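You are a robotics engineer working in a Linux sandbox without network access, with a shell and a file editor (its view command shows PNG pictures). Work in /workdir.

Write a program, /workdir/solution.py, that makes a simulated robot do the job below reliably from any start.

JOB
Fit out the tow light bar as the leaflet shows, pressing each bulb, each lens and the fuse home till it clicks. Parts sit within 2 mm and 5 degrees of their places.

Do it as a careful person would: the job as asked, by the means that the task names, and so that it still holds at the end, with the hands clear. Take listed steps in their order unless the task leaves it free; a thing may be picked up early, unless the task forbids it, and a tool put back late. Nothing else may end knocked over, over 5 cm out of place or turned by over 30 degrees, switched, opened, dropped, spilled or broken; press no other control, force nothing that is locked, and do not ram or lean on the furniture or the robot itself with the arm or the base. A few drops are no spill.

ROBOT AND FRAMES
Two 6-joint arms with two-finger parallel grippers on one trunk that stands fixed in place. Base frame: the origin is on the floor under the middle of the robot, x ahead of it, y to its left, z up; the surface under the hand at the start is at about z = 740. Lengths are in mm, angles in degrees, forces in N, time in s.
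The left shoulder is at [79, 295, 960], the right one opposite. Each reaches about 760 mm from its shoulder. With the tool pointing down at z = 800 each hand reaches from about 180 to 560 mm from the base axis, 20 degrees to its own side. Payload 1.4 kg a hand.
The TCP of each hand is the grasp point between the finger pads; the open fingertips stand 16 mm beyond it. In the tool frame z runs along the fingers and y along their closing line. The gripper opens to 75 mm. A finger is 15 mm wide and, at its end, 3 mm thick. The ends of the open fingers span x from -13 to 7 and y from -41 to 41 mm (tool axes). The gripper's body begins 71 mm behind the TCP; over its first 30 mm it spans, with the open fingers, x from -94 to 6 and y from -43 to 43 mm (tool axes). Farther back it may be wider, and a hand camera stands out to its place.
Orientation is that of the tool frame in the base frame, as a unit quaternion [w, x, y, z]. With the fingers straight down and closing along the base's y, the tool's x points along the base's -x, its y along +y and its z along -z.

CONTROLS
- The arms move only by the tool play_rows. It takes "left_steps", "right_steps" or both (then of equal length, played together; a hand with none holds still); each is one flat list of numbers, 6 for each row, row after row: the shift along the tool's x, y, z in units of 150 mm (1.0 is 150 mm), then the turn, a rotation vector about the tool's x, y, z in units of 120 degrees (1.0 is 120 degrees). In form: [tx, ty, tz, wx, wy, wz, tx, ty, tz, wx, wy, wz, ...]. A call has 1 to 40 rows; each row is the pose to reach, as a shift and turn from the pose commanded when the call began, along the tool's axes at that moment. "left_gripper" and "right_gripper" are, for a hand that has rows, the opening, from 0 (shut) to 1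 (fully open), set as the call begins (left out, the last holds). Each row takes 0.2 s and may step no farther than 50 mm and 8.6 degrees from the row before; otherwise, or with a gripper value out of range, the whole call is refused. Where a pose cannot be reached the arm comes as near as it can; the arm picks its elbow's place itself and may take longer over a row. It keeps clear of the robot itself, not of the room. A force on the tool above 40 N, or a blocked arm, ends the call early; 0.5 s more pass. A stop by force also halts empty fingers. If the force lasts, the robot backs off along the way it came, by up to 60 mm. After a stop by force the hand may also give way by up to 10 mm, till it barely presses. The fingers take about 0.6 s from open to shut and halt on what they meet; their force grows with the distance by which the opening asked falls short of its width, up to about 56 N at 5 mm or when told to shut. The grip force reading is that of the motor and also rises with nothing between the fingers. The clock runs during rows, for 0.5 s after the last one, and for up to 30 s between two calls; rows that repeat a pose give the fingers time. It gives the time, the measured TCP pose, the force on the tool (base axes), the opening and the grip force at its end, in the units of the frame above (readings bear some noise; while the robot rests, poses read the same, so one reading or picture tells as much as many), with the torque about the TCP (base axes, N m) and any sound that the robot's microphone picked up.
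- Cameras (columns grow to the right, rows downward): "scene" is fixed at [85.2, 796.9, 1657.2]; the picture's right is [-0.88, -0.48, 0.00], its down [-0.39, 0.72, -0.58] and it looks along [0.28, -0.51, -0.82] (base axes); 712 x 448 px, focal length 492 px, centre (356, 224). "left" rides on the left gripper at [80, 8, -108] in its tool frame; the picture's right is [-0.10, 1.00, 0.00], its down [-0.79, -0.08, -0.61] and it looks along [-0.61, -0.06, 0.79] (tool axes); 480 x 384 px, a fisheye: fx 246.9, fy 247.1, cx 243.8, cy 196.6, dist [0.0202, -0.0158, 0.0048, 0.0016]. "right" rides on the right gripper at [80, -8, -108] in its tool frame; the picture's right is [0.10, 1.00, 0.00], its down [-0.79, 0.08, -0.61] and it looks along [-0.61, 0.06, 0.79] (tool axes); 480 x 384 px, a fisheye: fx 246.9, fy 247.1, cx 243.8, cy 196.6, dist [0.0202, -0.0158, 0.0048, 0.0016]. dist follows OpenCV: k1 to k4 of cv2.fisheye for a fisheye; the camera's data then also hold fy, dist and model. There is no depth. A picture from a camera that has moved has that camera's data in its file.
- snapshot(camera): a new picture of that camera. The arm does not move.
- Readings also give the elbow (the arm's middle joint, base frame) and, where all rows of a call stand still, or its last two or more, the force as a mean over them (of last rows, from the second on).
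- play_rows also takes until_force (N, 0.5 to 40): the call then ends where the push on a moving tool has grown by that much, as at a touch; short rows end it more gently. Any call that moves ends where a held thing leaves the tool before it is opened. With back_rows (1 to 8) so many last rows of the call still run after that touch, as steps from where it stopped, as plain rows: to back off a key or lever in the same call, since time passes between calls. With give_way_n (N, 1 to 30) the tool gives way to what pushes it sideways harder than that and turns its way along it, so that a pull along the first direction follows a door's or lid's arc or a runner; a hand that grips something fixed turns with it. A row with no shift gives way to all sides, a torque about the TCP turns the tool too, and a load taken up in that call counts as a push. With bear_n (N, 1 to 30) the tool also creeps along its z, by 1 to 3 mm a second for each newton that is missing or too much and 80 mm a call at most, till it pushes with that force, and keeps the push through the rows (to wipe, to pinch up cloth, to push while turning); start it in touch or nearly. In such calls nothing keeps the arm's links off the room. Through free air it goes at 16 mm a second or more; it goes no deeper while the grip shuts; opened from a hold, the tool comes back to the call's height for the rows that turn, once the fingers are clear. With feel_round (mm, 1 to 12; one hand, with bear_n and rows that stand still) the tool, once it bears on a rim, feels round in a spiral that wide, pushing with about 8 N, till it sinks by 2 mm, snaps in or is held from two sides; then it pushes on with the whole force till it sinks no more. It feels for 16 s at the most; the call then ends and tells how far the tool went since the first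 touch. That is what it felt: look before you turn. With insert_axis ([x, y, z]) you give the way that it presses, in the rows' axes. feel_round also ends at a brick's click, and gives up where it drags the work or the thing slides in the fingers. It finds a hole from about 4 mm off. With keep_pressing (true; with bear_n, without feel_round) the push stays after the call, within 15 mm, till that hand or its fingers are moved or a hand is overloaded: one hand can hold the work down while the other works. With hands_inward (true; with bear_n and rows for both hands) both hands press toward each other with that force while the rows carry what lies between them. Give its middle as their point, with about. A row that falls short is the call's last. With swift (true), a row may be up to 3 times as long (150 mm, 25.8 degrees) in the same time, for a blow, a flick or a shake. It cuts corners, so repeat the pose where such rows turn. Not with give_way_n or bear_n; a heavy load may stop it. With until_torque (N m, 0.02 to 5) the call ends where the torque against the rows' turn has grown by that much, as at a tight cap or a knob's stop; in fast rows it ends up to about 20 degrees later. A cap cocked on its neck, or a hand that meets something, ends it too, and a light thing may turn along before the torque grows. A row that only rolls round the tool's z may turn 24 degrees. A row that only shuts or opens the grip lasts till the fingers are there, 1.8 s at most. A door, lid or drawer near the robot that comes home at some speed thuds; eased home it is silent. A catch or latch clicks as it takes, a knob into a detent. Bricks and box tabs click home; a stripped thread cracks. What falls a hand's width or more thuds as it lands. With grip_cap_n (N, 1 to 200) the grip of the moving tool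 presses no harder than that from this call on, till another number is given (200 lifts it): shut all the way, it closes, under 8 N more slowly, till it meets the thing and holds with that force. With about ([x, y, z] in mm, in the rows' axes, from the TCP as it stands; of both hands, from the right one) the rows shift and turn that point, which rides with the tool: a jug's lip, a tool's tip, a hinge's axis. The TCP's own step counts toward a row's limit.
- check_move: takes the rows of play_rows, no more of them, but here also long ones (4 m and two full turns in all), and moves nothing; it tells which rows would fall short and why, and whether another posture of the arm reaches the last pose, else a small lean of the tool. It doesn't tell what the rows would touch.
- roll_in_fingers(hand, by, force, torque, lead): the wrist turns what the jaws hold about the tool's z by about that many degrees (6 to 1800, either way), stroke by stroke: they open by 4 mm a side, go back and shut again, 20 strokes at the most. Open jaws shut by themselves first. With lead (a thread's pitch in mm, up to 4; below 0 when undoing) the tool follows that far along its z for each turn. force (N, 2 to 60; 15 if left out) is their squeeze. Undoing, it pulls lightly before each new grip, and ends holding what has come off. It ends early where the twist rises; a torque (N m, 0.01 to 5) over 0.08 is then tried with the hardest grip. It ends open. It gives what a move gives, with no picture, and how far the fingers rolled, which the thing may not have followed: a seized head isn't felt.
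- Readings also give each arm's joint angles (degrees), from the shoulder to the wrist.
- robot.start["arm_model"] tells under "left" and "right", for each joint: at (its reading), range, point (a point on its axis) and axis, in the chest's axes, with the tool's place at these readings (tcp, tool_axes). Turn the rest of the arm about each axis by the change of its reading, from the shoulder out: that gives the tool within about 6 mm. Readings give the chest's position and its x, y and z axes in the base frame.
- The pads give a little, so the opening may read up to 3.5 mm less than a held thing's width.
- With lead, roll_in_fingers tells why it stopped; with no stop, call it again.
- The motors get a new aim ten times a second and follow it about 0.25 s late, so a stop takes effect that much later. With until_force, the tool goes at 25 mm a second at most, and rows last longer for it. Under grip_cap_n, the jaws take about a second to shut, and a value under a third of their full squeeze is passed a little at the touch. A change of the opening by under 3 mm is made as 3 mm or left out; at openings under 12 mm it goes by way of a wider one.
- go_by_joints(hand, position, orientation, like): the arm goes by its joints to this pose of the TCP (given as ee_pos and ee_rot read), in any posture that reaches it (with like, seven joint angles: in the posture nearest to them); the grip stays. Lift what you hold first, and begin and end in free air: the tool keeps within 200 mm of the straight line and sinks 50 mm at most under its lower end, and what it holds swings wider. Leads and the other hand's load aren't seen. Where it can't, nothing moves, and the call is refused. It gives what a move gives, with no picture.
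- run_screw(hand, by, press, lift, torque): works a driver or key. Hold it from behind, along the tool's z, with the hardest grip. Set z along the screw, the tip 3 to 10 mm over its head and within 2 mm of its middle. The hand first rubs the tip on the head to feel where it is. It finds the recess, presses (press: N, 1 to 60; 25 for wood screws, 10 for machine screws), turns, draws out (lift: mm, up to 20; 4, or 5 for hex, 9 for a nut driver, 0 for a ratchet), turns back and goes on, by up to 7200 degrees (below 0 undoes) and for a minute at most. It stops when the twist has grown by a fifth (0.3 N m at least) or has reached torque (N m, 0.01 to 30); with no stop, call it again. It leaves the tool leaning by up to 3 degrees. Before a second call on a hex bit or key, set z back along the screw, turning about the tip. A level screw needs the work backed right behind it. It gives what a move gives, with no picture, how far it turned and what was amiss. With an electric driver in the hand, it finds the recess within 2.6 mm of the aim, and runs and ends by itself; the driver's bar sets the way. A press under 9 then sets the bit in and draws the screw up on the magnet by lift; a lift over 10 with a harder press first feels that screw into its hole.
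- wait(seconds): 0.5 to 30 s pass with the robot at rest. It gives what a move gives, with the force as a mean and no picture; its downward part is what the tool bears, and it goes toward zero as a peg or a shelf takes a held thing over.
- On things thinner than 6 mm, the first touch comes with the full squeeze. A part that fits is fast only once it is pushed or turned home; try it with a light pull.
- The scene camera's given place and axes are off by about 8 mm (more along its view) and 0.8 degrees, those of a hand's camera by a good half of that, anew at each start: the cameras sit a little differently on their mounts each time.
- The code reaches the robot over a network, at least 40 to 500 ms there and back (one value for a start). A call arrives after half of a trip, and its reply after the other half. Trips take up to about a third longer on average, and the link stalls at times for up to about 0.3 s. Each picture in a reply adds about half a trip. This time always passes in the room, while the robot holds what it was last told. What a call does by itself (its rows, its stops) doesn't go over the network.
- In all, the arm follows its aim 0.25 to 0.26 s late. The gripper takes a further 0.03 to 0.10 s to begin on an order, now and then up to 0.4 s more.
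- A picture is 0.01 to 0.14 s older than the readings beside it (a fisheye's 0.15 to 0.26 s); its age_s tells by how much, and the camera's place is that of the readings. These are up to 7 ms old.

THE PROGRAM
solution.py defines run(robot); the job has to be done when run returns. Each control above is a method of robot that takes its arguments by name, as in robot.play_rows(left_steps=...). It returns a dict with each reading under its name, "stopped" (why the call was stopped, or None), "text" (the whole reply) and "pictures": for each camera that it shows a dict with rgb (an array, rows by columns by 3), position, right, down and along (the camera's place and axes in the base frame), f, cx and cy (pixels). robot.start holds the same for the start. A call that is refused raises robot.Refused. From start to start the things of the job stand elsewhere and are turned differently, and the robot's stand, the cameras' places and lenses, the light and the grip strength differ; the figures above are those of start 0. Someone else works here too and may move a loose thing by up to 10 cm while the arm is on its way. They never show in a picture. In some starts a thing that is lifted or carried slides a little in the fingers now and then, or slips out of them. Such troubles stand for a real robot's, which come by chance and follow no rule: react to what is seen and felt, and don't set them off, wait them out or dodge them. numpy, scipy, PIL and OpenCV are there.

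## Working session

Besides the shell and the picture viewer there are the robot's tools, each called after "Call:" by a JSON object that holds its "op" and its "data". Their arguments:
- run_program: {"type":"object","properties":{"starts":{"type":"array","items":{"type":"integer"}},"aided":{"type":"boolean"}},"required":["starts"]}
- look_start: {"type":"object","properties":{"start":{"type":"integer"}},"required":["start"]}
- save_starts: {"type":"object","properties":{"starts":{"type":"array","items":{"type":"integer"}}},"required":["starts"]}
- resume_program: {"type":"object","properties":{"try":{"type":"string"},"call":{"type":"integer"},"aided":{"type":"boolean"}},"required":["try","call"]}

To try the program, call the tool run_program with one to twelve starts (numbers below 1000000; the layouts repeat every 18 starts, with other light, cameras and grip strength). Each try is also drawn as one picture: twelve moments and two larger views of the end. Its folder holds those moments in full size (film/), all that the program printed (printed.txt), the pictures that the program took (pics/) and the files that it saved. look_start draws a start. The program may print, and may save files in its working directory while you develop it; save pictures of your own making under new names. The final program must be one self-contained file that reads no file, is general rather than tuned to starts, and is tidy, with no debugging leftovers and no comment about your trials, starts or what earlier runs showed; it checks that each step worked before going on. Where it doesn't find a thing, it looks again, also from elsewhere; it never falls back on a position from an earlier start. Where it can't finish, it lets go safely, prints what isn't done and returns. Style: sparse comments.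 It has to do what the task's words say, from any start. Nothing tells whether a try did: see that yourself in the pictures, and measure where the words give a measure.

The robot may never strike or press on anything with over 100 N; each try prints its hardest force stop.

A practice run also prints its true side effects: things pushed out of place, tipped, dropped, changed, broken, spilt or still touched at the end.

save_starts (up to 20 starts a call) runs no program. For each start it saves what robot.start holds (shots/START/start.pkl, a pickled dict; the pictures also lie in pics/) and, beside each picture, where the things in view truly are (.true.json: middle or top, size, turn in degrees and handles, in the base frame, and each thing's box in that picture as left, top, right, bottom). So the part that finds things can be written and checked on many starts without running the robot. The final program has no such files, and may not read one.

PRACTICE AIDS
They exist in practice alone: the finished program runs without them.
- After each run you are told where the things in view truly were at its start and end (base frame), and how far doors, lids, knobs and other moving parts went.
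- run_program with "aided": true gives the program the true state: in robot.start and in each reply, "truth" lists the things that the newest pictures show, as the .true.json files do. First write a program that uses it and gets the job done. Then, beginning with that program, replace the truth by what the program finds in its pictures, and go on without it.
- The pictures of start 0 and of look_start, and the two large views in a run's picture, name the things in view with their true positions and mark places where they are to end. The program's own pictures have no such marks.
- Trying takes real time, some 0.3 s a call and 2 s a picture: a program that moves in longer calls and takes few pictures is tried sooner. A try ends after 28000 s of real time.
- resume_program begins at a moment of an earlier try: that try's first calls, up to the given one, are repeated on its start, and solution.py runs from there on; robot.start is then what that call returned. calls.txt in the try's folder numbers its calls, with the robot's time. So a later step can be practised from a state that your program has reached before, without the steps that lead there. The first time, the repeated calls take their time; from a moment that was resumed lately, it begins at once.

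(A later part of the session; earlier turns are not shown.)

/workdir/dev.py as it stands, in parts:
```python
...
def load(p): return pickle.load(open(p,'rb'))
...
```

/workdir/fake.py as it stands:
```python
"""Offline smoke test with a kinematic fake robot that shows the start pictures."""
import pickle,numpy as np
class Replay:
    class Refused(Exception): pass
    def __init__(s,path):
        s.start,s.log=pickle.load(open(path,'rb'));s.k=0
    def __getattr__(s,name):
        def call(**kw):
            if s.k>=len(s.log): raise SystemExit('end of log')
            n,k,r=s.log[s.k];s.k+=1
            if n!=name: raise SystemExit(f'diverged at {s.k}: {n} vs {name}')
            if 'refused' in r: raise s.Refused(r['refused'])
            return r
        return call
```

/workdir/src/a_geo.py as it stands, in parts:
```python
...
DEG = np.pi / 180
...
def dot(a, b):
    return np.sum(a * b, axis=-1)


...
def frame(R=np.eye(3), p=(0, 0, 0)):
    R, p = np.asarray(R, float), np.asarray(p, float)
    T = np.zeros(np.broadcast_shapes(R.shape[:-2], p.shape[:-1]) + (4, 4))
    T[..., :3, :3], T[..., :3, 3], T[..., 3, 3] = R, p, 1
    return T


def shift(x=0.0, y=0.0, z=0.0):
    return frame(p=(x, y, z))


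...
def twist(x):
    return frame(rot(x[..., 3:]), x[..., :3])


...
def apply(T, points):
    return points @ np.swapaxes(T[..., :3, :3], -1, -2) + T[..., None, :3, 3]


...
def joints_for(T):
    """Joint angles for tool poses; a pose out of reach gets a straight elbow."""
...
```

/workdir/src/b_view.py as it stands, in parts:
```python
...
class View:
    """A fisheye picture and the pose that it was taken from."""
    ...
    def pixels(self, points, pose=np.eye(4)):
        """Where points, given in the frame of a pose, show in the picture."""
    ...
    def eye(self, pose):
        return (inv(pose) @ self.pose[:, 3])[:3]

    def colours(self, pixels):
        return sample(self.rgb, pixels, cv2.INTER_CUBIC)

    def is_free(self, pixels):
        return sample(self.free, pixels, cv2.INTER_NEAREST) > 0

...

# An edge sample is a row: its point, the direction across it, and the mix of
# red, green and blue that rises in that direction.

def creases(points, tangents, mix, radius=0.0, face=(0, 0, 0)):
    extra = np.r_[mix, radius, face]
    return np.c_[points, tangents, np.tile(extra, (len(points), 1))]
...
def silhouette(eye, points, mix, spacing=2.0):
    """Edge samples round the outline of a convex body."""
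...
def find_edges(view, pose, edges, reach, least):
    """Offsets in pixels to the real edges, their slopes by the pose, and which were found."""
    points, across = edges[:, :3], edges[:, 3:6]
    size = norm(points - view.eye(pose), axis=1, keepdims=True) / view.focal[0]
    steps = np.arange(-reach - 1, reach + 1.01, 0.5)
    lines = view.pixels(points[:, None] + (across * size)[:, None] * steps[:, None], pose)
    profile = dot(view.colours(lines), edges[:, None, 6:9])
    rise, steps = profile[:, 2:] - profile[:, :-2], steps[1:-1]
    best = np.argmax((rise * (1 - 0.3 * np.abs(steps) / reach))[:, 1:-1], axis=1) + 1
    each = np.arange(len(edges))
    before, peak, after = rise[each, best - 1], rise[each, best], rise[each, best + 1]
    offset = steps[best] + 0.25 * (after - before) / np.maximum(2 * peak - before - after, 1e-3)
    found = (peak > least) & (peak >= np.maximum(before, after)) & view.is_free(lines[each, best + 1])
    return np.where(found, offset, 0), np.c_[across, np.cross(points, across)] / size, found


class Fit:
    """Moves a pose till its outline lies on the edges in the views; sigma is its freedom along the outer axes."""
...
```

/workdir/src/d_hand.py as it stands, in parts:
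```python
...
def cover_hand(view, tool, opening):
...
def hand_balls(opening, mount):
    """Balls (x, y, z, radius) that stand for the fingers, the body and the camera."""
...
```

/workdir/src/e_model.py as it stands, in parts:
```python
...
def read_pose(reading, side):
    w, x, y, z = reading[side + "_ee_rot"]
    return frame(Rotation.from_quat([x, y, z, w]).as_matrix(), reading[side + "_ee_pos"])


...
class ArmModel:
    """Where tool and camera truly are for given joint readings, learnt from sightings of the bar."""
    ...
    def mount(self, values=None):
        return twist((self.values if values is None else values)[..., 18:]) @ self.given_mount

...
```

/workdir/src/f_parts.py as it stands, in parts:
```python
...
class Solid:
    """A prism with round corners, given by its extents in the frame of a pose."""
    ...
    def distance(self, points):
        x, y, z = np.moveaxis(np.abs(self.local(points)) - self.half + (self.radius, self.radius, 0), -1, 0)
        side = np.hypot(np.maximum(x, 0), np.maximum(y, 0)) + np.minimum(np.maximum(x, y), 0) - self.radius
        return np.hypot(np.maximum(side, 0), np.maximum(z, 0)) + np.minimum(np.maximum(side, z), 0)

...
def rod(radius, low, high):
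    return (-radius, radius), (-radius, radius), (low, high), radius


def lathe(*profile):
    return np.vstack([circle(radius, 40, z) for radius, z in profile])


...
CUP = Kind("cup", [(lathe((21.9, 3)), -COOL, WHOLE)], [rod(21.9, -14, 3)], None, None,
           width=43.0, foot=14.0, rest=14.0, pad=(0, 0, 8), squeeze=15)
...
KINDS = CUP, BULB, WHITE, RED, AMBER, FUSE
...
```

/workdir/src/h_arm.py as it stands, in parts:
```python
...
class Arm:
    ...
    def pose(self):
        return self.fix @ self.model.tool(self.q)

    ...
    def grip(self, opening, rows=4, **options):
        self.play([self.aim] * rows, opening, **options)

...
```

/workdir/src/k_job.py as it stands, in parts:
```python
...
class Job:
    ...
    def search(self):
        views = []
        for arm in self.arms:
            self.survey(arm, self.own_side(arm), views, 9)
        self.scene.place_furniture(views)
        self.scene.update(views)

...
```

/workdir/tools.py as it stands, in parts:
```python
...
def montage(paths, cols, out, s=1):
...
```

```bash
cd /workdir; cat > an14.py <<'E'
from dev import *
np.set_printoptions(precision=1)
run=sys.argv[1];S,L=load(f'runs/{run}/calls.pkl');ST=load(f'runs/{run}/states.pkl')
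NAME={'reflector':'cup','push-in':'bulb','amber':'amber lens','red':'red lens','white':'white lens','green':'fuse'}
CZ={'cup':-5.5,'bulb':-7.7,'fuse':-6.3}
B=shift(-510,15,-740)
for line in open(f'runs/{run}/log.txt'):
    if line.split()[1] not in('touch',): continue
    k=int(line.split()[0])-1;n,kw,r=L[k];side='left' if 'left_steps' in kw else 'right';a=ST[k+1][side]
    T=[(NAME[t['name'].split()[0]],apply(B,np.array([t['centre']]))[0],t['tilt']) for t in r['truth'] if t['name'].split()[0] in NAME]
    kind,P=a['load'];W=a['pose']@P;c=(W@[0,0,CZ.get(kind,12.5),1])[:3]
    t=min([t for t in T if t[0]==kind],key=lambda t:norm(t[1]-c));s=np.array([0,round(c[1]/85)*85,0])
    print(k+1,side[0],kind,'est',c-s,'true',t[1]-s,t[2],'F',r[side+'_ft_force'][2])
E
python an14.py 016_start3 | head -48; cat > an15.py <<'E'
from dev import *
import re
rows=[]
for run in ('017_start3','017_start11','017_start12','017_start13'):
    N=load(f'runs/{run}/notes.pkl');S=load(f'runs/{run}/calls.pkl')[0];m=ArmModel(S,'left');B=hand_balls(75,m.mount())
    for Ts,t in N['chk']:
        if 'every row' in t: rows.append((run,Ts,None,B));continue
        first=int(re.search(r'row (\d+)',t).group(1));rows.append((run,Ts,first-2,B))
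        if 'body' not in t: print(t[:200])
pickle.dump(rows,open('body.pkl','wb'))
plate=Solid(np.eye(4),(-200,165),(-445,445),(845,905))
for run,Ts,f,B in rows:
    d=plate.distance(apply(Ts,B[:,:3]))-B[:,3]
    if f is None:
        if d.min()<15: print('ok   ',round(d.min()),Ts[-1][:3,3].round(),B[d.min(0).argmin()].round())
    elif f>0: i=d[f].argmin();print('short',f,round(d[f-1].min()),round(d[f].min()),apply(Ts[f],B[:,:3])[i].round(),B[i].round())
    elif d[0].min()>10: print('short0',round(d[0].min()),Ts[0][:3,3].round())
E
python an15.py | sort | cut -c1-110
```

```text
87 l cup est [ 0.5  0.9 58.1] true [-1.  0. 59.] 3 F -0.4
137 l cup est [ 1.  -1.  60.4] true [ 1.  0. 63.] 1 F 3.7
144 l cup est [ 0.2  0.3 57.1] true [ 0.  1. 59.] 1 F -0.4
169 r cup est [ 2.8  2.2 63.7] true [ 4.  2. 64.] 1 F 1.9
176 r cup est [-0.4 -0.1 60. ] true [ 1.  0. 60.] 3 F -0.1
182 r cup est [ 3.9  3.4 60. ] true [ 4.  2. 61.] 16 F 3.2
189 r cup est [ 1.6  1.5 61.2] true [ 2.  0. 62.] 16 F 0.8
196 r cup est [ 1.2 -0.1 59.4] true [ 2.  0. 61.] 12 F 0.5
203 r cup est [-0.3 -1.  64.6] true [ 0. -1. 67.] 12 F 2.9
210 r cup est [-1.7  0.3 64.9] true [ 0. -1. 67.] 11 F 4.9
217 r cup est [-1.1  1.  60.6] true [ 0.  0. 62.] 7 F 0.7
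224 r cup est [-2.4 -0.9 64.1] true [-1. -1. 66.] 7 F 3.2
230 r cup est [-2.1 -3.1 62.2] true [-1. -3. 64.] 2 F 4.5
269 r cup est [ 2.   0.1 58.9] true [-1.  2. 64.] 5 F -0.3
274 r cup est [ 1.4  1.2 59. ] true [-1.  3. 64.] 5 F 0.6
281 r cup est [-0.7  0.4 58.4] true [-3.  3. 64.] 5 F 1.3
288 r cup est [ 1.4 -1.4 56.8] true [-1.  1. 62.] 6 F 0.4
315 l cup est [ 0.2  0.1 60.7] true [ 0.  0. 62.] 0 F -1.1
322 l cup est [ 0.1  0.1 59. ] true [-1.  0. 60.] 0 F -1.0
328 l cup est [-1.  -0.3 58.4] true [-1.  0. 60.] 2 F -0.4
335 l cup est [ 2.8 -1.3 60.4] true [ 2. -1. 63.] 6 F 0.8
339 l cup est [-0.2  0.4 63.8] true [-1.  1. 66.] 5 F 0.7
345 l cup est [-0.1  0.6 59.2] true [-1.  1. 61.] 1 F -0.2
352 l cup est [-2.5  1.5 61.7] true [-3.  1. 64.] 2 F 3.5
357 l cup est [ 0.9 -0.9 60.7] true [ 1. -1. 63.] 1 F 3.7
362 l cup est [ 0.9  1.1 61.1] true [ 0.  1. 63.] 2 F 0.6
369 l cup est [ 2.8 -2.9 61.4] true [ 3. -1. 64.] 2 F 4.0
402 r cup est [ 2.7  2.6 63.5] true [ 2.  2. 66.] 2 F -0.1
409 r cup est [ 1.6  0.4 60.6] true [ 0.  1. 63.] 1 F 1.8
416 r cup est [ 0.2  0.3 56.2] true [-1.  0. 59.] 1 F -0.1
444 r cup est [ 0.9  0.7 62.2] true [ 2.  0. 63.] 3 F 2.6
451 r cup est [ 0.3  0.5 61.4] true [ 1.  0. 63.] 3 F 2.3
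455 r cup est [ 0.6 -0.4 62.1] true [ 2. -1. 63.] 3 F 0.6
461 r cup est [ 0.1  0.3 61.5] true [ 1.  0. 63.] 3 F 1.7
468 r cup est [-0.1 -0.1 57.8] true [ 1.  0. 59.] 3 F 0.1
491 r bulb est [-1.   0.  66.9] true [-1.  0. 69.] 1 F 0.4
527 r bulb est [ 1.9  2.  75.1] true [-3. -2. 78.] 6 F 2.8
535 r bulb est [ 1.5  3.9 73. ] true [-2. -1. 76.] 6 F 1.7
542 r bulb est [ 1.8  3.1 70.6] true [-2. -1. 73.] 7 F 0.8
578 l bulb est [ 0.5  1.3 70.9] true [ 0.  0. 72.] 2 F -0.4
632 l bulb est [ 0.3 -0.6 69.4] true [ 0.  0. 70.] 1 F 0.0
686 r bulb est [-1.  1. 69.] true [-1.  0. 71.] 3 F 1.0
718 r white lens est [ 0.4  0.3 84.6] true [ 1.  0. 86.] 1 F 4.6
726 r white lens est [-1.1  0.8 84.8] true [ 0.  0. 86.] 2 F 4.0
730 r white lens est [-2.7 -0.4 75. ] true [-2. -1. 76.] 1 F -0.5
left hand would fall short: row 1 (row 1: joint 6 at its end (1 is at the shoulder); short by 4.0 mm and 3.0 d
left hand would fall short: row 1, 11, 12, 13, 14, 15, 16, 17 (row 1: joint 6 at its end (1 is at the shoulder
left hand would fall short: row 1, 2, 3, 4, 5, 6, 7, 8, 9, 10, 11, 12, 13, 14, 15, 16, 17 (row 1: joint 6 at i
left hand would fall short: row 1, 2, 3, 4, 5, 6, 7, 8, 9, 10, 11, 12, 13, 14, 15, 16, 17 (row 1: joint 6 at i
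left hand would fall short: row 1, 2, 3, 4, 5, 6, 7, 8, 9, 10, 11, 12, 13, 14, 15, 16, 17 (row 1: joint 6 at i
left hand would fall short: row 1, 2, 3, 4, 5, 6, 7, 8, 9, 10, 11, 12, 13, 14, 15, 16, 17 (row 1: joint 6 at i
left hand would fall short: row 1, 2, 5, 6, 7, 8, 9, 10, 11, 12, 13, 14, 15, 16, 17 (row 1: joint 6 at its end
left hand would fall short: row 1, 5, 6, 7, 8, 9, 10, 11, 12, 13, 14, 15, 16, 17 (row 1: joint 6 at its end (1
left hand would fall short: row 1, 5, 6, 7, 8, 9, 10, 11, 12, 13, 14, 15, 16, 17 (row 1: joint 6 at its end (1
left hand would fall short: row 1, 6, 7, 8, 9, 10, 11, 12, 13, 14, 15, 16, 17 (row 1: joint 6 at its end (1 is
left hand would fall short: row 1, 8, 9, 10, 11, 12, 13, 14, 15, 16, 17 (row 1: joint 6 at its end (1 is at th
ok    -1 [270. 483. 750.] [ -44.    0. -185.   65.]
ok    -11 [241. 399. 750.] [  86.    9. -118.   17.]
ok    -12 [154. 542. 750.] [ -44.    0. -185.   65.]
ok    -13 [200. 450. 750.] [  86.    8. -117.   17.]
ok    -13 [259. 315. 750.] [ -44.    0. -185.   65.]
ok    -14 [219. 445. 750.] [  87.    8. -117.   17.]
ok    -17 [190. 541. 750.] [ -44.    0. -185.   65.]
ok    -20 [249. 557. 750.] [ -44.    0. -185.   65.]
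ok    -21 [235. 179. 750.] [  87.    8. -117.   17.]
ok    -24 [254. 443. 750.] [ -44.    0. -185.   65.]
ok    -33 [224. 410. 750.] [  87.    8. -117.   17.]
ok    -35 [255. 377. 750.] [ -44.    0. -185.   65.]
ok    -4 [225. 316. 750.] [  86.    8. -117.   17.]
ok    -40 [225. 372. 750.] [  86.    8. -117.   17.]
ok    -43 [191.  27. 750.] [  87.    8. -117.   17.]
ok    -43 [213. -49. 750.] [  86.    8. -117.   17.]
ok    -44 [254. 375. 750.] [ -44.    0. -185.   65.]
ok    -45 [199.  50. 750.] [  87.    8. -117.   17.]
ok    -5 [156. 497. 750.] [  87.    9. -118.   17.]
ok    -5 [226. 310. 750.] [  87.    8. -117.   17.]
ok    -5 [268. 175. 750.] [  87.    9. -118.   17.]
ok    -58 [246. 446. 750.] [ -44.    0. -185.   65.]
ok    -6 [205. 505. 750.] [ -44.    0. -185.   65.]
ok    -6 [242. 450. 750.] [ -44.    0. -185.   65.]
ok    -9 [212. 421. 750.] [  61.    7. -122.   10.]
ok    0 [218. 160. 750.] [  6.  62. -55.   0.]
ok    0 [267. -42. 750.] [-94. -62. -55.  -0.]
ok    1 [233.  47. 750.] [  86.    8. -117.   17.]
ok    1 [234. 120. 750.] [-94. -62. -55.  -0.]
ok    10 [230. 209. 750.] [  86.    8. -117.   17.]
ok    10 [233. 160. 750.] [  6.  62. -55.   0.]
ok    11 [242. 323. 750.] [  86.    8. -117.   17.]
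ok    11 [260. 147. 750.] [ -44.    0. -185.   65.]
ok    11 [265. 467. 750.] [ -44.    0. -185.   65.]
ok    12 [237. -49. 750.] [  87.    9. -118.   17.]
ok    12 [251. 250. 750.] [-94. -62. -55.  -0.]
ok    13 [247. 130. 750.] [-94. -62. -55.  -0.]
ok    15 [235.  -2. 750.] [-94. -62. -55.  -0.]
ok    15 [246. -16. 750.] [  86.    8. -117.   17.]
ok    15 [248.  86. 750.] [  86.    9. -118.   17.]
ok    2 [281. 497. 750.] [ -44.    0. -185.   65.]
ok    3 [162. 516. 750.] [ -44.    0. -185.   65.]
ok    3 [184. 494. 750.] [  6.  62. -72.   0.]
ok    3 [240. 205. 750.] [-94. -62. -72.  -0.]
ok    3 [288.  41. 750.] [  86.    9. -118.   17.]
ok    4 [220. 288. 750.] [  6. -62. -55.  -0.]
ok    4 [229. 409. 750.] [  6. -62. -72.  -0.]
ok    5 [237. 209. 750.] [  6. -62. -72.  -0.]
ok    5 [242. 454. 750.] [-51.  62. -55.   0.]
ok    5 [264. 332. 750.] [ -44.    0. -185.   65.]
ok    6 [167. 486. 750.] [  86.    9. -118.   17.]
ok    6 [189. 483. 750.] [ 6. 40. 12.  0.]
ok    6 [231. 207. 750.] [  6. -62. -72.  -0.]
ok    7 [228. 487. 750.] [ -8.  62. -55.   0.]
ok    7 [255. 248. 750.] [  87.    9. -118.   17.]
ok    7 [258. 199. 750.] [-94. -62. -55.  -0.]
ok    8 [255. 240. 750.] [ -44.    0. -185.   65.]
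ok    8 [280. 260. 750.] [-94. -62. -72.  -0.]
ok    9 [220. 490. 750.] [ -8. -62. -55.  -0.]
ok    9 [227. 419. 750.] [  86.    9. -118.   17.]
short 1 -18 -27 [138. 344. 878.] [  6. -40.  12.  -0.]
short 10 -1 -1 [164. 379. 851.] [  6.  62. -55.   0.]
short 10 -10 -10 [155. 111. 871.] [-94. -62. -72.  -0.]
short 10 -15 -15 [150. 101. 873.] [-94. -62. -72.  -0.]
short 10 -17 -19 [146.   1. 878.] [-75. -59. -48.  -0.]
short 10 -20 -20 [145. -73. 875.] [-94. -62. -55.  -0.]
short 10 -36 -33 [146. 223. 861.] [  86.    9. -118.   17.]
short 10 -38 -46 [ 78. 117. 874.] [  86.    9. -118.   17.]
short 10 -41 -31 [140. 106. 859.] [  86.    9. -118.   17.]
short 10 -44 -40 [121. 117. 868.] [  87.    8. -117.   17.]
short 11 -12 -12 [170. 419. 859.] [  86.    8. -117.   17.]
short 11 -13 -12 [147. 448. 870.] [ -8.  29. -82.  15.]
short 11 -2 -2 [163. -45. 849.] [-94. -62. -55.  -0.]
short 11 -2 -2 [163. 443. 861.] [-23.  62. -72.   0.]
short 11 -27 -27 [155. 404. 863.] [  87.    9. -118.   17.]
short 11 -35 -35 [147. 261. 863.] [  86.    9. -118.   17.]
short 11 -41 -39 [135. -23. 874.] [  62.    6. -122.   10.]
short 11 -42 -39 [118. 153. 874.] [  61.    6. -122.   10.]
short 11 -46 -38 [121. 389. 866.] [  86.    9. -118.   17.]
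short 12 -14 -14 [168. 381. 863.] [  87.    9. -118.   17.]
short 12 -23 -23 [159. 209. 858.] [  87.    9. -118.   17.]
short 12 -24 -24 [ 94. 438. 864.] [  87.    9. -118.   17.]
short 12 -30 -30 [152. 305. 858.] [  86.    8. -117.   17.]
short 12 -37 -33 [145. 216. 861.] [  87.    9. -118.   17.]
short 13 -10 -10 [155.  24. 860.] [-94. -62. -55.  -0.]
short 13 -23 -23 [159. 273. 859.] [  86.    8. -117.   17.]
short 13 -26 -26 [156. 308. 868.] [  86.    9. -118.   17.]
short 13 -31 -31 [151.  87. 864.] [  87.    9. -118.   17.]
short 13 -43 -37 [104. 104. 872.] [  62.    6. -122.   10.]
short 13 -7 -7 [175. 257. 857.] [  87.    9. -118.   17.]
short 14 -18 -18 [160. 444. 862.] [  87.    8. -117.   17.]
short 14 -4 -4 [178.  38. 848.] [  86.    8. -117.   17.]
short 14 0 0 [165. -66. 863.] [-94. -62. -55.  -0.]
short 15 -1 -1 [181. 315. 852.] [  87.    8. -117.   17.]
short 15 -18 -18 [164. 253. 868.] [  87.    9. -118.   17.]
short 15 -19 -19 [163. 337. 860.] [  87.    8. -117.   17.]
short 15 -27 -27 [155. 323. 865.] [  87.    9. -118.   17.]
short 15 -32 -32 [150.  86. 868.] [  87.    8. -117.   17.]
short 15 -41 -31 [131. 232. 859.] [  86.    8. -117.   17.]
short 2 -18 -20 [143. 196. 885.] [  6. -43.  -6.  -0.]
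short 2 0 0 [165. 393. 869.] [ 6. 40. 12.  0.]
short 3 -10 -12 [153.  83. 893.] [  6.  48. -22.   0.]
short 3 -13 -15 [150. 118. 882.] [-22. -43.  -6.  -0.]
short 3 -14 -14 [151. 416. 883.] [  6. -38. -14.  -0.]
short 3 -14 -16 [149. -31. 883.] [  6. -45. -14.  -0.]
short 3 -15 -17 [148. 133. 887.] [-22. -43.  -6.  -0.]
short 3 -15 -18 [147. 395. 886.] [-29.  45. -14.   0.]
short 3 -16 -16 [148. 429. 864.] [ 6. 41.  7.  0.]
short 3 -16 -16 [149. 300. 884.] [  6.  45. -14.   0.]
short 3 -16 -18 [147. 389. 886.] [-22.  43.  -6.   0.]
short 3 -16 -22 [143.  44. 880.] [-22. -43.  -6.  -0.]
short 3 -18 -18 [147. 250. 864.] [ 6. 41.  7.  0.]
short 3 -19 -21 [144. 313. 883.] [-65. -62. -55.  -0.]
short 3 -19 -24 [141. 242. 877.] [-22. -43.  -6.  -0.]
short 3 -2 -2 [163. 229. 860.] [ 6. 40. 12.  0.]
short 3 -20 -21 [144. 412. 877.] [  6. -43.  -6.  -0.]
short 3 -21 -20 [145. 281. 870.] [ 6. 42.  2.  0.]
short 3 -21 -21 [144.  -6. 873.] [-10. -41.   7.  -0.]
short 3 -21 -21 [144.  48. 870.] [ 6. 42.  2.  0.]
short 3 -21 -21 [144. 325. 877.] [  6. -43.  -6.  -0.]
short 3 -21 -22 [143. 416. 882.] [ -6.  45. -14.   0.]
short 3 -21 -24 [141. 352. 880.] [  6. -45. -14.  -0.]
short 3 -22 -21 [144. 156. 866.] [  6. -41.   7.  -0.]
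short 3 -22 -22 [143. 418. 877.] [  6. -43.  -6.  -0.]
short 3 -22 -23 [142. 155. 877.] [-14. -42.   2.  -0.]
short 3 -22 -27 [138. 397. 876.] [  6. -45. -14.  -0.]
short 3 -23 -24 [141. 202. 875.] [ 6. 43. -6.  0.]
short 3 -23 -27 [137. -28. 878.] [  6. -38. -14.  -0.]
short 3 -24 -26 [139. 143. 874.] [ 6. 43. -6.  0.]
short 3 -24 -27 [134.  65. 878.] [  6. -45. -14.  -0.]
short 3 -25 -25 [140. 417. 878.] [ 6. 43. -6.  0.]
short 3 -27 -28 [133. 416. 877.] [ -3. -43.  -6.  -0.]
short 3 -27 -28 [137. 168. 874.] [-12. -43.  -6.  -0.]
short 3 -27 -28 [154. 130. 885.] [  86.    9. -118.   17.]
short 3 -27 -29 [136. 360. 875.] [  6. -43.  -6.  -0.]
short 3 -28 -27 [135. 276. 872.] [ 6. 42.  2.  0.]
short 3 -28 -27 [138. 411. 872.] [ 6. 37.  2.  0.]
short 3 -28 -30 [132. -42. 875.] [  6. -43.  -6.  -0.]
short 3 -29 -27 [137.   2. 878.] [  6. -43.  -6.  -0.]
short 3 -29 -28 [125. 171. 877.] [-17. -38. -14.  -0.]
short 3 -29 -28 [134.  36. 877.] [ -3. -43.  -6.  -0.]
short 3 -29 -28 [136. 249. 873.] [-3. 38. -6.  0.]
short 3 -29 -29 [117. 114. 874.] [-14. -37.   2.  -0.]
short 3 -29 -29 [120. 124. 874.] [-14. -37.   2.  -0.]
short 3 -29 -29 [129.  49. 874.] [  6. -38.  -6.  -0.]
short 3 -29 -29 [132. 146. 876.] [-17. -45. -14.  -0.]
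short 3 -29 -30 [120. 199. 875.] [-17. -38. -14.  -0.]
short 3 -29 -30 [129.  93. 875.] [-27. -39. -22.  -0.]
short 3 -29 -30 [132. -18. 875.] [-75.  59. -48.   0.]
short 3 -29 -30 [132. 397. 875.] [-17. -45. -14.  -0.]
short 3 -29 -37 [143.  71. 883.] [-80. -29. -82.  15.]
short 3 -3 -3 [161. 374. 902.] [  6. -52. -32.  -0.]
short 3 -30 -28 [120. 114. 877.] [-29. -38. -14.  -0.]
short 3 -30 -29 [121.  32. 876.] [-14. -37.   2.  -0.]
short 3 -30 -30 [ 107. -140.  875.] [-94.  62. -55.   0.]
short 3 -30 -30 [114. 401. 875.] [-65.  62. -55.   0.]
short 3 -30 -30 [122. -27. 875.] [-14. -37.   2.  -0.]
short 3 -30 -30 [122. 183. 875.] [ -3. -38.  -6.  -0.]
short 3 -30 -30 [123. 183. 875.] [  6. -38.  -6.  -0.]
short 3 -30 -30 [131. 208. 875.] [ -3. -38.  -6.  -0.]
short 3 -30 -34 [ 98.  95. 886.] [-80. -29. -82.  15.]
short 3 -5 -5 [160. 187. 860.] [ 6. 40. 12.  0.]
short 3 -6 -6 [159. 276. 861.] [ 6. 40. 12.  0.]
short 3 -6 -9 [156. 166. 892.] [  6. -48. -22.  -0.]
short 3 -7 -10 [155. 155. 893.] [  6.  48. -22.   0.]
short 3 -8 -10 [155. 267. 893.] [  6.  48. -22.   0.]
short 4 -10 -10 [155. 271. 862.] [-94. -62. -72.  -0.]
short 4 -11 -14 [151.   4. 889.] [  6. -52. -32.  -0.]
short 4 -2 -2 [163. 389. 854.] [  6. -40.  12.  -0.]
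short 4 -20 -23 [142. 146. 875.] [-38. -48. -22.  -0.]
short 4 -21 -23 [140.  95. 882.] [  6.  40. -32.   0.]
short 4 -3 -4 [161.  76. 900.] [  6.  56. -40.   0.]
short 4 -30 -39 [ 84. -55. 881.] [-80. -29. -82.  15.]
short 4 -4 -4 [161. -12. 891.] [-29. -45. -14.  -0.]
short 4 -41 -33 [114. 128. 882.] [  61.    6. -122.   10.]
short 4 -45 -35 [ 39.  36. 863.] [  86.    8. -117.   17.]
short 4 -46 -38 [ 99. 127. 866.] [  87.    8. -117.   17.]
short 5 -13 -13 [152. -58. 871.] [-94. -62. -72.  -0.]
short 5 -13 -18 [147. 284. 887.] [  6. -56. -40.  -0.]
short 5 -17 -18 [147. 412. 878.] [-38.  48. -22.   0.]
short 5 -17 -22 [139. 374. 883.] [-48.  52. -32.   0.]
short 5 -18 -20 [145. 105. 885.] [-48. -40. -32.  -0.]
short 5 -19 -19 [146. 108. 869.] [-94. -62. -72.  -0.]
short 5 -24 -26 [137. 380. 871.] [-94.  62. -72.   0.]
short 5 -30 -29 [129. 263. 876.] [-65. -62. -55.  -0.]
short 5 -41 -34 [ 87.  77. 881.] [  61.    7. -122.   10.]
short 5 24 22 [187. 385. 905.] [  6.  62. -55.   0.]
short 6 -11 -14 [151. 375. 887.] [  6.  59. -48.   0.]
short 6 -12 -12 [170. 225. 864.] [  86.    8. -117.   17.]
short 6 -14 -18 [147. -60. 883.] [  6. -59. -48.  -0.]
short 6 -19 -21 [144. 135. 876.] [-48. -52. -32.  -0.]
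short 6 -24 -28 [117. 187. 877.] [-75. -59. -48.  -0.]
short 6 -25 -29 [136. 217. 875.] [-80. -62. -72.  -0.]
short 6 -29 -30 [118. 358. 875.] [-80.  62. -55.   0.]
short 6 -45 -35 [ 78. 132. 863.] [  86.    8. -117.   17.]
short 7 -10 -10 [155. 395. 885.] [  6. -62. -55.  -0.]
short 7 -10 -12 [153.  13. 885.] [  6. -62. -55.  -0.]
short 7 -14 -14 [168. 409. 853.] [  86.    8. -117.   17.]
short 7 -14 -17 [148. 353. 884.] [  6. -62. -55.  -0.]
short 7 -15 -18 [142. 364. 887.] [  6. -62. -72.  -0.]
short 7 -18 -18 [147. 360. 868.] [-94.  62. -72.   0.]
short 7 -21 -29 [136. -86. 874.] [-75. -59. -48.  -0.]
short 7 -29 -26 [139.  12. 873.] [-65. -62. -55.  -0.]
short 8 -14 -18 [148. 336. 904.] [  87.    9. -118.   17.]
short 8 -15 -25 [152. 327. 897.] [  86.    8. -117.   17.]
short 8 -17 -17 [148. 368. 862.] [  6. -62. -72.  -0.]
short 8 -19 -20 [145.  90. 876.] [-62. -56. -40.  -0.]
short 8 -2 -2 [163.  -9. 895.] [-51. -62. -55.  -0.]
short 8 -26 -36 [ 76.  22. 886.] [  87.    9. -118.   17.]
short 8 -27 -24 [134. -17. 869.] [-80. -62. -55.  -0.]
short 8 -3 -3 [162. 157. 875.] [  6.  62. -55.   0.]
short 8 -4 -4 [161.  14. 892.] [  6.  62. -72.   0.]
short 8 -8 -11 [154. 226. 889.] [  6.  62. -72.   0.]
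short 9 -17 -18 [143. 427. 883.] [-51. -62. -55.  -0.]
short 9 -2 -2 [163. 385. 863.] [  6. -62. -55.  -0.]
short 9 -20 -20 [162. 127. 857.] [  87.    9. -118.   17.]
short 9 -3 -3 [162.  83. 859.] [  6.  62. -55.   0.]
short 9 -31 -31 [151. -90. 865.] [  87.    9. -118.   17.]
short 9 -42 -37 [120. 174. 878.] [  61.    7. -122.   10.]
short 9 -45 -35 [127.  86. 863.] [  86.    9. -118.   17.]
short 9 -45 -35 [137.  36. 863.] [  86.    9. -118.   17.]
short 9 -5 -5 [160. 237. 881.] [  6.  62. -72.   0.]
short 9 -8 -9 [167. 219. 913.] [  87.    9. -118.   17.]
short 9 -9 -10 [155. 168. 887.] [-62. -59. -48.  -0.]
short 9 -9 -9 [140. 270. 913.] [  86.    8. -117.   17.]
short0 11 [286.   5. 900.]
short0 25 [215. 231. 900.]
short0 31 [216. 332. 900.]
short0 45 [189. 554. 900.]
short0 60 [279. 561. 900.]
short0 88 [186. 599. 900.]
```

```bash
cd /workdir; cat > an16.py <<'E'
from dev import *
np.set_printoptions(precision=0)
rows=load('body.pkl');S,L=load('runs/016_start3/calls.pkl');ST=load('runs/016_start3/states.pkl')
plate=Solid(np.eye(4),(-200,165),(-445,445),(845,905));post=Solid(shift(79,295),*rod(55,900,1000))
def rep(T,B,m=None):
    P=apply(T,B[:,:3]);out=[]
    for s in(plate,post):
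        d=s.distance(P)-B[:,3];i=d.argmin();out+=[round(d[i]),P[i],B[i]]
    q=joints_for(inv(m)@T);print(*out,q/DEG)
m=ST[741]['left']['base'];print(m[:3,3])
for k in(741,751,761): rep(read_pose(L[k-1][2],'left'),hand_balls(75,ST[k]['left']['mount']),m)
for run,Ts,f,B in rows:
    if f is None: continue
    N=load(f'runs/{run}/notes.pkl');f=max(f,0)
    if (plate.distance(apply(Ts[f],B[:,:3]))-B[:,3]).min()>0.5: print(f,end=' ');rep(Ts[f],B,N['base'])
E
python an16.py
```

```text
[ 60. 300. 960.]
6 [171. 175. 843.] [  6. -42.   2.  -0.] 61 [199. 237. 979.] [  88.   13. -113.   17.] [ -35.   64. -106.  -76.   -1.    7.]
6 [170. 172. 843.] [  6. -42.   2.  -0.] 63 [199. 233. 979.] [  88.   13. -113.   17.] [ -35.   63. -105.  -77.   -1.    6.]
5 [170. 172. 845.] [  6. -42.   2.  -0.] 64 [200. 233. 980.] [  88.   13. -113.   17.] [ -36.   63. -105.  -77.   -1.    7.]
5 22 [187. 385. 905.] [  6.  62. -55.   0.] -10 [141. 301. 967.] [  86.    8. -117.   17.] [  15.   96. -128.  -58.    0.  -12.]
0 60 [168. 505. 889.] [-94.  62. -55.   0.] 159 [ 135.  568. 1023.] [ -44.    0. -185.   65.] [  72.   82. -116.  -45.  -35. -109.]
0 4 [165.  96. 909.] [-38.  39. -22.   0.] 46 [ 94. 195. 939.] [-94. -62. -72.  -0.] [ -72.  109. -131.  -63.   18.  107.]
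0 88 [ 80. 533. 907.] [-94.  62. -55.   0.] 183 [ 73. 533. 922.] [-94.  62. -72.   0.] [  88.   80. -107.  -60.  -27.  -95.]
0 45 [ 81. 490. 902.] [-94.  62. -55.   0.] 140 [ 73. 490. 916.] [-94.  62. -72.   0.] [  88.   87. -118.  -58.  -29.  -93.]
0 25 [189. 193. 911.] [  6. -45. -14.  -0.] -27 [113. 283. 990.] [  87.    9. -118.   17.] [ -24.  117. -129.  -63.    0.   -1.]
0 31 [195. 372. 913.] [  6.  45. -14.   0.] -13 [ 117.  308. 1004.] [  87.    8. -117.   17.] [  12.  111. -125.  -68.    1.   -6.]
0 11 [175.  63. 907.] [-94. -62. -55.  -0.] 191 [ 165.    1. 1046.] [ -44.    0. -185.   65.] [ -69.   76. -103.  -54.   25.  110.]
```

```bash
cd /workdir; python - <<'E'
import re
p='src/b_view.py';s=open(p).read()
s=s.replace('''# An edge sample is a row: its point, the direction across it, and the mix of
# red, green and blue that rises in that direction.
''','''# An edge sample is a row: its point, the direction across it, and the mix of
# red, green and blue that rises in that direction. With ANY, every change counts.
ANY = (0, 0, 0)

''')
s=s.replace('''    profile = dot(view.colours(lines), edges[:, None, 6:9])
    rise, steps = profile[:, 2:] - profile[:, :-2], steps[1:-1]
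''','''    colours, mixes = view.colours(lines), edges[:, None, 6:9]
    change, steps = colours[:, 2:] - colours[:, :-2], steps[1:-1]
    rise = np.where(mixes.any(axis=-1), dot(change, mixes), 0.6 * norm(change, axis=-1))
''')
open(p,'w').write(s)
E
cat > an17.py <<'E'
from dev import *
np.set_printoptions(precision=1)
K={k.name:k for k in KINDS}
NAME={'reflector':'cup','push-in':'bulb','amber':'amber lens','red':'red lens','white':'white lens','green':'fuse'}
CZ={'cup':-5.5,'bulb':-7.7,'fuse':-6.3}
def cases(run,B):
    S,L=load(f'runs/{run}/calls.pkl');ST=load(f'runs/{run}/states.pkl')
    for k,(n,kw,r) in enumerate(L):
        if n!='snapshot' or k+1 not in ST: continue
        side=kw['camera'];a0=ST[k][side];a=ST[k+1][side]
        if not a['load']: continue
        kind,P=a0['load'];v=View(r['pictures'][side],a['mount']);cover_hand(v,np.eye(4),L[k-1][2][side+'_grip_width'])
        T=[(apply(B,np.array([t['centre']]))[0],t['tilt']) for t in r['truth'] if NAME.get(t['name'].split()[0])==kind]
        t=min(T,key=lambda t:norm(t[0]-(a['pose']@P)[:3,3]))
        yield k+1,K[kind],v,P,a['pose'],t
def cup_outline(ro,ri):
    def f(view,pose):
        eye=view.eye(pose);E=silhouette(eye,lathe((ro,3),(ro,-14)),ANY,1.5)
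        return np.vstack([E[E[:,2]<2.9],silhouette(eye,lathe((ro,3)),ANY,1.5),silhouette(eye,lathe((ri,3)),ANY,1.5)])
    return f
if __name__=='__main__':
  C=[c for c in cases('016_start3',shift(-510,15,-741)) if c[1] is CUP]
  # radial profile of gradient strength
  ims=[]
  for k,kind,v,P,W,t in C:
    fits=[Fit([v],P@shift(dx,0,0),cup_outline(21.5,20.3),[3,.5,3,.02,.15,.02],(4,2.5,1.5,1,1),6.) for dx in(-4,-2,0,2,4)]
    f=max(fits,key=lambda f:f.hits);c=(W@f.pose@[0,0,-5.5,1])[:3]
    print(k,[g.hits for g in fits],round(f.share,2),c-t[0],round(np.arccos((W@f.pose)[2,2])/DEG,1),t[1])
    a=np.linspace(0,2*np.pi,240);r=np.arange(17,25,.1)
    Q=np.stack([r[:,None]*np.cos(a),r[:,None]*np.sin(a),3+0*r[:,None]*a],-1);ims.append(v.colours(v.pixels(Q,f.pose)).clip(0,255).astype(np.uint8)[...,::-1])
  montage(ims,4,'v/a.png',1.5)
E
python an17.py
```

```text
77 [10, 31, 49, 53, 34] 0.27 [1.  0.3 0.9] 1.0 1
81 [53, 71, 70, 59, 35] 0.36 [ 0.1  0.2 -0. ] 2.8 2
128 [21, 9, 32, 44, 50] 0.26 [ 2.2  0.5 -0.6] 0.4 0
132 [45, 60, 53, 57, 56] 0.32 [ 0.1 -0.9  0.3] 1.2 0
159 [54, 44, 43, 40, 42] 0.28 [ 0.5 -0.9  0.4] 0.4 0
163 [37, 65, 72, 62, 44] 0.37 [-1.  -0.4  1.4] 1.1 0
235 [32, 49, 58, 62, 46] 0.32 [-0.4 -1.1  2.6] 0.7 2
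259 [17, 65, 55, 58, 45] 0.32 [ 1.  -1.   2.3] 1.1 1
263 [41, 59, 68, 51, 27] 0.33 [ 0.6  0.3 -1.7] 5.0 6
305 [49, 61, 62, 42, 22] 0.34 [-1.  -0.2  1.7] 2.6 0
309 [41, 57, 67, 63, 46] 0.36 [ 0.1 -0.3 -0.8] 1.9 1
374 [40, 58, 65, 67, 55] 0.36 [ 1.4 -0.6 -1.6] 1.4 3
394 [21, 42, 36, 35, 26] 0.22 [-0.7  5.3 -1.8] 1.4 1
398 [35, 41, 55, 40, 18] 0.29 [ 1.6  0.5 -1.5] 2.3 0
434 [40, 39, 29, 39, 51] 0.27 [ 2.5 -0.3 -2.7] 3.7 1
438 [39, 61, 53, 46, 44] 0.32 [-1.6 -0.7  0.5] 2.9 1
```

View /workdir/v/a.png

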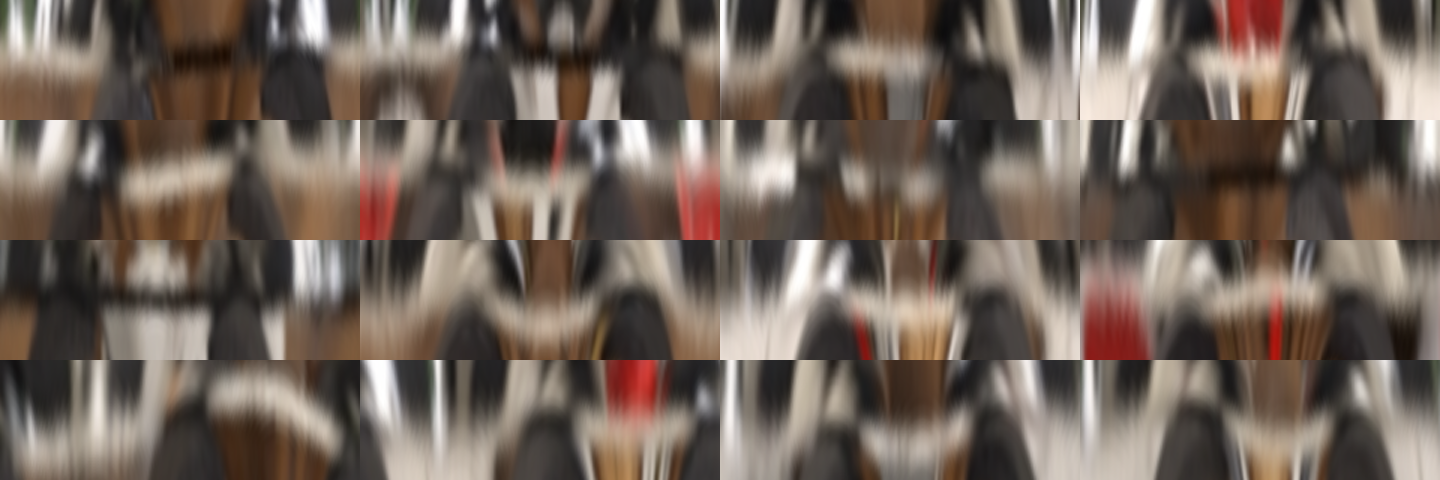

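```bash
cd /workdir; cat > an18.py <<'E'
from an17 import *
rng=np.random.default_rng(0)
def held_edges(kind,view,pose):
    eye=view.eye(pose)
    if kind is CUP: return cup_outline(21.7,20.1)(view,pose)
    return np.vstack([silhouette(eye,p,ANY,1.5) for p,_,_ in kind.pieces])
def strengths(view,edges,poses,wide):
    size=wide*norm(edges[:,:3]-view.eye(poses[0]),axis=1,keepdims=True)/view.focal[0]
    a,b=(view.colours(view.pixels(apply(poses,edges[:,:3]+s*size*edges[:,3:6]))) for s in(1,-1))
    g=norm(a-b,axis=-1)/wide
    return np.mean(g/(g+C0),axis=-1)
def held(view,kind,P,sigma):
    edges=held_edges(kind,view,P);edges=edges[view.is_free(view.pixels(edges[:,:3],P))]
    at=shift(*P[:3,3]);R=inv(at)@P;out=[]
    for wide in(1,4):
        mean,cov=np.zeros(6),np.diag(np.square(sigma*np.array([wide,1,wide,1,wide,1])))
        for w in (1.2,.8,.6,.6,.6):
            x=rng.multivariate_normal(mean,cov,800);poses=at@twist(x)@R
            s=strengths(view,edges,poses,w);e=np.sum((x/sigma)**2,axis=1)
            sc=GAIN*s-2*np.log1p(e/4)*1.5
            top=x[np.argsort(-sc)[:30]];mean,cov=top.mean(0),2*np.cov(top.T)
        out.append((sc.max(),s[sc.argmax()],at@twist(mean)@R,mean))
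    return max(out,key=lambda o:o[0]),out
C0,GAIN=float(sys.argv[1]),float(sys.argv[2])
run='016_start3';S,L=load(f'runs/{run}/calls.pkl');ST=load(f'runs/{run}/states.pkl');E=[];prev=None
for k,kind,v,P,W,t in cases(run,shift(-510,15,-741)):
    side=L[k-1][1]['camera']
    if 'grip_cap_n' in L[k-3][1]: P2=inv(ST[k-2][side]['pose'])@ST[k-3][side]['pose']@P;P2[1,3]=P[1,3];P=P2
    elif prev is not None and prev[0] is kind and k-prev[2]<9: P=prev[1]
    c0=(W@P@[0,0,CZ.get(kind.name,12.5),1])[:3]
    (sc,s,Q,m),out=held(v,kind,P,np.array([1,.3,1,.01,.025,.01]));prev=(kind,Q,k)
    c=(W@Q@[0,0,CZ.get(kind.name,12.5),1])[:3];E.append(np.r_[c0-t[0],c-t[0]])
    if len(sys.argv)>3: print(k,kind.name[:4],np.array([o[0] for o in out]),round(s,2),c0-t[0],c-t[0],round(np.arccos((W@Q)[2,2])/DEG,1),t[1])
np.set_printoptions(precision=2);print(np.sqrt(np.mean(np.square(E),axis=0)))
E
python an18.py 30 100 v; python an18.py 15 100; python an18.py 60 100; python an18.py 30 50;python an18.py 30 200
```

```text
77 cup [59.9 59.9] 0.61 [-1.1 -0.2  2.2] [-0.4  0.1  2.1] 0.3 1
81 cup [75.6 75.5] 0.76 [ 0.1  0.  -0.2] [ 0.3 -0.1 -0.5] 2.4 2
128 cup [65.6 65.5] 0.66 [-0.1  0.4  1.2] [0.5 0.3 1. ] 0.5 0
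132 cup [74.5 74.5] 0.75 [ 0.1 -0.6  0.6] [ 0.3 -0.8 -0. ] 0.8 0
159 cup [64.  63.9] 0.64 [ 0.  -0.1  0.4] [ 0.7 -0.3  0.7] 0.2 0
163 cup [72.5 72.4] 0.73 [-0.7 -0.1  1.2] [-0.6 -0.1  1.2] 0.7 0
235 cup [61.5 61.5] 0.63 [-0.5 -2.1  2.2] [-0.3 -1.3  2.6] 0.6 2
259 cup [54.5 54.4] 0.56 [ 0.2 -1.6  2. ] [ 0.7 -0.7  1.9] 1.3 1
263 cup [70.7 70.7] 0.71 [ 0.3  0.2 -1.6] [ 0.3  0.2 -1.6] 4.8 6
305 cup [64.8 64.7] 0.65 [-0.6  0.1  0.7] [-0.1  0.2  1.2] 0.4 0
309 cup [75.9 75.7] 0.76 [ 0.4  0.  -0.6] [ 0.4 -0.2 -1.1] 0.8 1
374 cup [69.4 69.3] 0.71 [ 0.3  0.  -1.5] [ 0.7  0.  -0.7] 1.5 3
394 cup [70.9 70.8] 0.73 [-2.   0.1  1.4] [-1.7  0.6  3.1] 0.7 1
398 cup [67.8 67.7] 0.69 [ 0.6 -0.2  0.5] [ 0.7 -0.3 -0.3] 0.8 0
434 cup [66.4 66.3] 0.68 [-1.4 -0.7  0.6] [-1.  -0.6 -0.5] 2.3 1
438 cup [70.  70.1] 0.71 [-1.5 -0.9  0.1] [-0.4 -0.6 -0.4] 0.4 1
482 bulb [72.  71.9] 0.73 [ 0.6  1.2 -0.1] [0.4 1.4 0.2] 80.0 80
486 bulb [50.  49.9] 0.5 [-1.5  1.6 -0.5] [-1.5  1.4 -0.5] 1.5 1
516 bulb [68.9 69. ] 0.71 [ 1.2  1.1 -0.5] [1.6 1.6 0. ] 79.8 80
520 bulb [52.2 52.1] 0.55 [3.2 1.3 0.1] [4.  1.1 0.3] 0.9 1
570 bulb [70.5 70.4] 0.72 [-1.5 -0.5  0.2] [-1.6 -1.6 -0.1] 79.7 79
574 bulb [55.8 56. ] 0.58 [0.1 0.1 0.7] [ 1.3 -0.9  0.6] 0.7 1
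604 bulb [62.2 62.1] 0.63 [ 0.3 -2.   1.3] [ 0.4 -1.7  1.7] 79.3 79
624 bulb [75.4 75.4] 0.78 [-0.7 -1.6  1.1] [-0.2 -3.2  0.9] 80.2 80
628 bulb [56.4 56.4] 0.57 [-0.1 -0.6  0.7] [ 0.1 -0.5  0.7] 1.2 1
655 bulb [52.7 52.5] 0.54 [ 0.7  2.1 -0.2] [0.6 1.6 0.7] 79.3 79
675 bulb [69.4 69.4] 0.7 [-0.4  0.9  0.7] [-0.4  1.3  0.7] 79.9 80
679 bulb [48.  47.7] 0.49 [0.8 0.5 0. ] [1.  0.4 0.1] 0.9 3
705 whit [73.7 73.6] 0.75 [ 0.9 -1.1  0.7] [ 0.5 -0.6 -0. ] 0.9 1
709 whit [66.4 66.4] 0.67 [-0.  -0.2  0.6] [ 0.  -0.1  0.3] 0.9 1
[1.01 1.   1.02 1.07 1.06 1.15]
[1.02 0.99 1.03 1.07 1.06 1.15]
[1.02 1.   1.03 1.   1.06 1.12]
[1.05 1.   1.02 1.02 1.06 1.11]
[0.98 1.   1.05 2.58 1.9  1.16]
```

```bash
cd /workdir; python - <<'E'
import pickle,numpy as np
S,L=pickle.load(open('runs/016_start3/calls.pkl','rb'))
for k in (740,750,760,761):
    n,kw,r=L[k];print(len(kw['left_steps'])//6,r['stopped'],[l[:200] for l in r['text'].splitlines() if 'reach' in l])
print([l for l in L[497][2]['text'].splitlines() if 'heard' in l])
for s in (3,11,12,13):
    N=pickle.load(open(f'runs/017_start{s}/notes.pkl','rb'));F=np.array([r[4] for r in N['rec']]);print(s,F.mean(0).round(1),F.std(0).round(1),np.abs(F).max(0))
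E
```

```text
19 None ["left hand out of reach, approached as far as the arm can: row 17 (row 17: the arm would meet the robot's body; short by 6.0 mm and 2.0 degrees)"]
8 None ["left hand out of reach, approached as far as the arm can: row 6 (row 6: the arm would meet the robot's body; short by 6.0 mm and 3.0 degrees)"]
9 None ["left hand out of reach, approached as far as the arm can: row 7 (row 7: the arm would meet the robot's body; short by 5.0 mm and 2.0 degrees)"]
2 None []
['heard: snap']
3 [0.1 0.  0.1] [0.7 0.6 0.5] [2.2 1.5 1.5]
11 [-0.1  0.  -0. ] [0.6 0.4 0.4] [1.9 1.  1.3]
12 [0.2 0.  0. ] [0.6 0.5 0.5] [1.7 1.6 1.1]
13 [-0.   0.   0.1] [0.7 0.6 0.4] [2.3 1.9 1. ]
```

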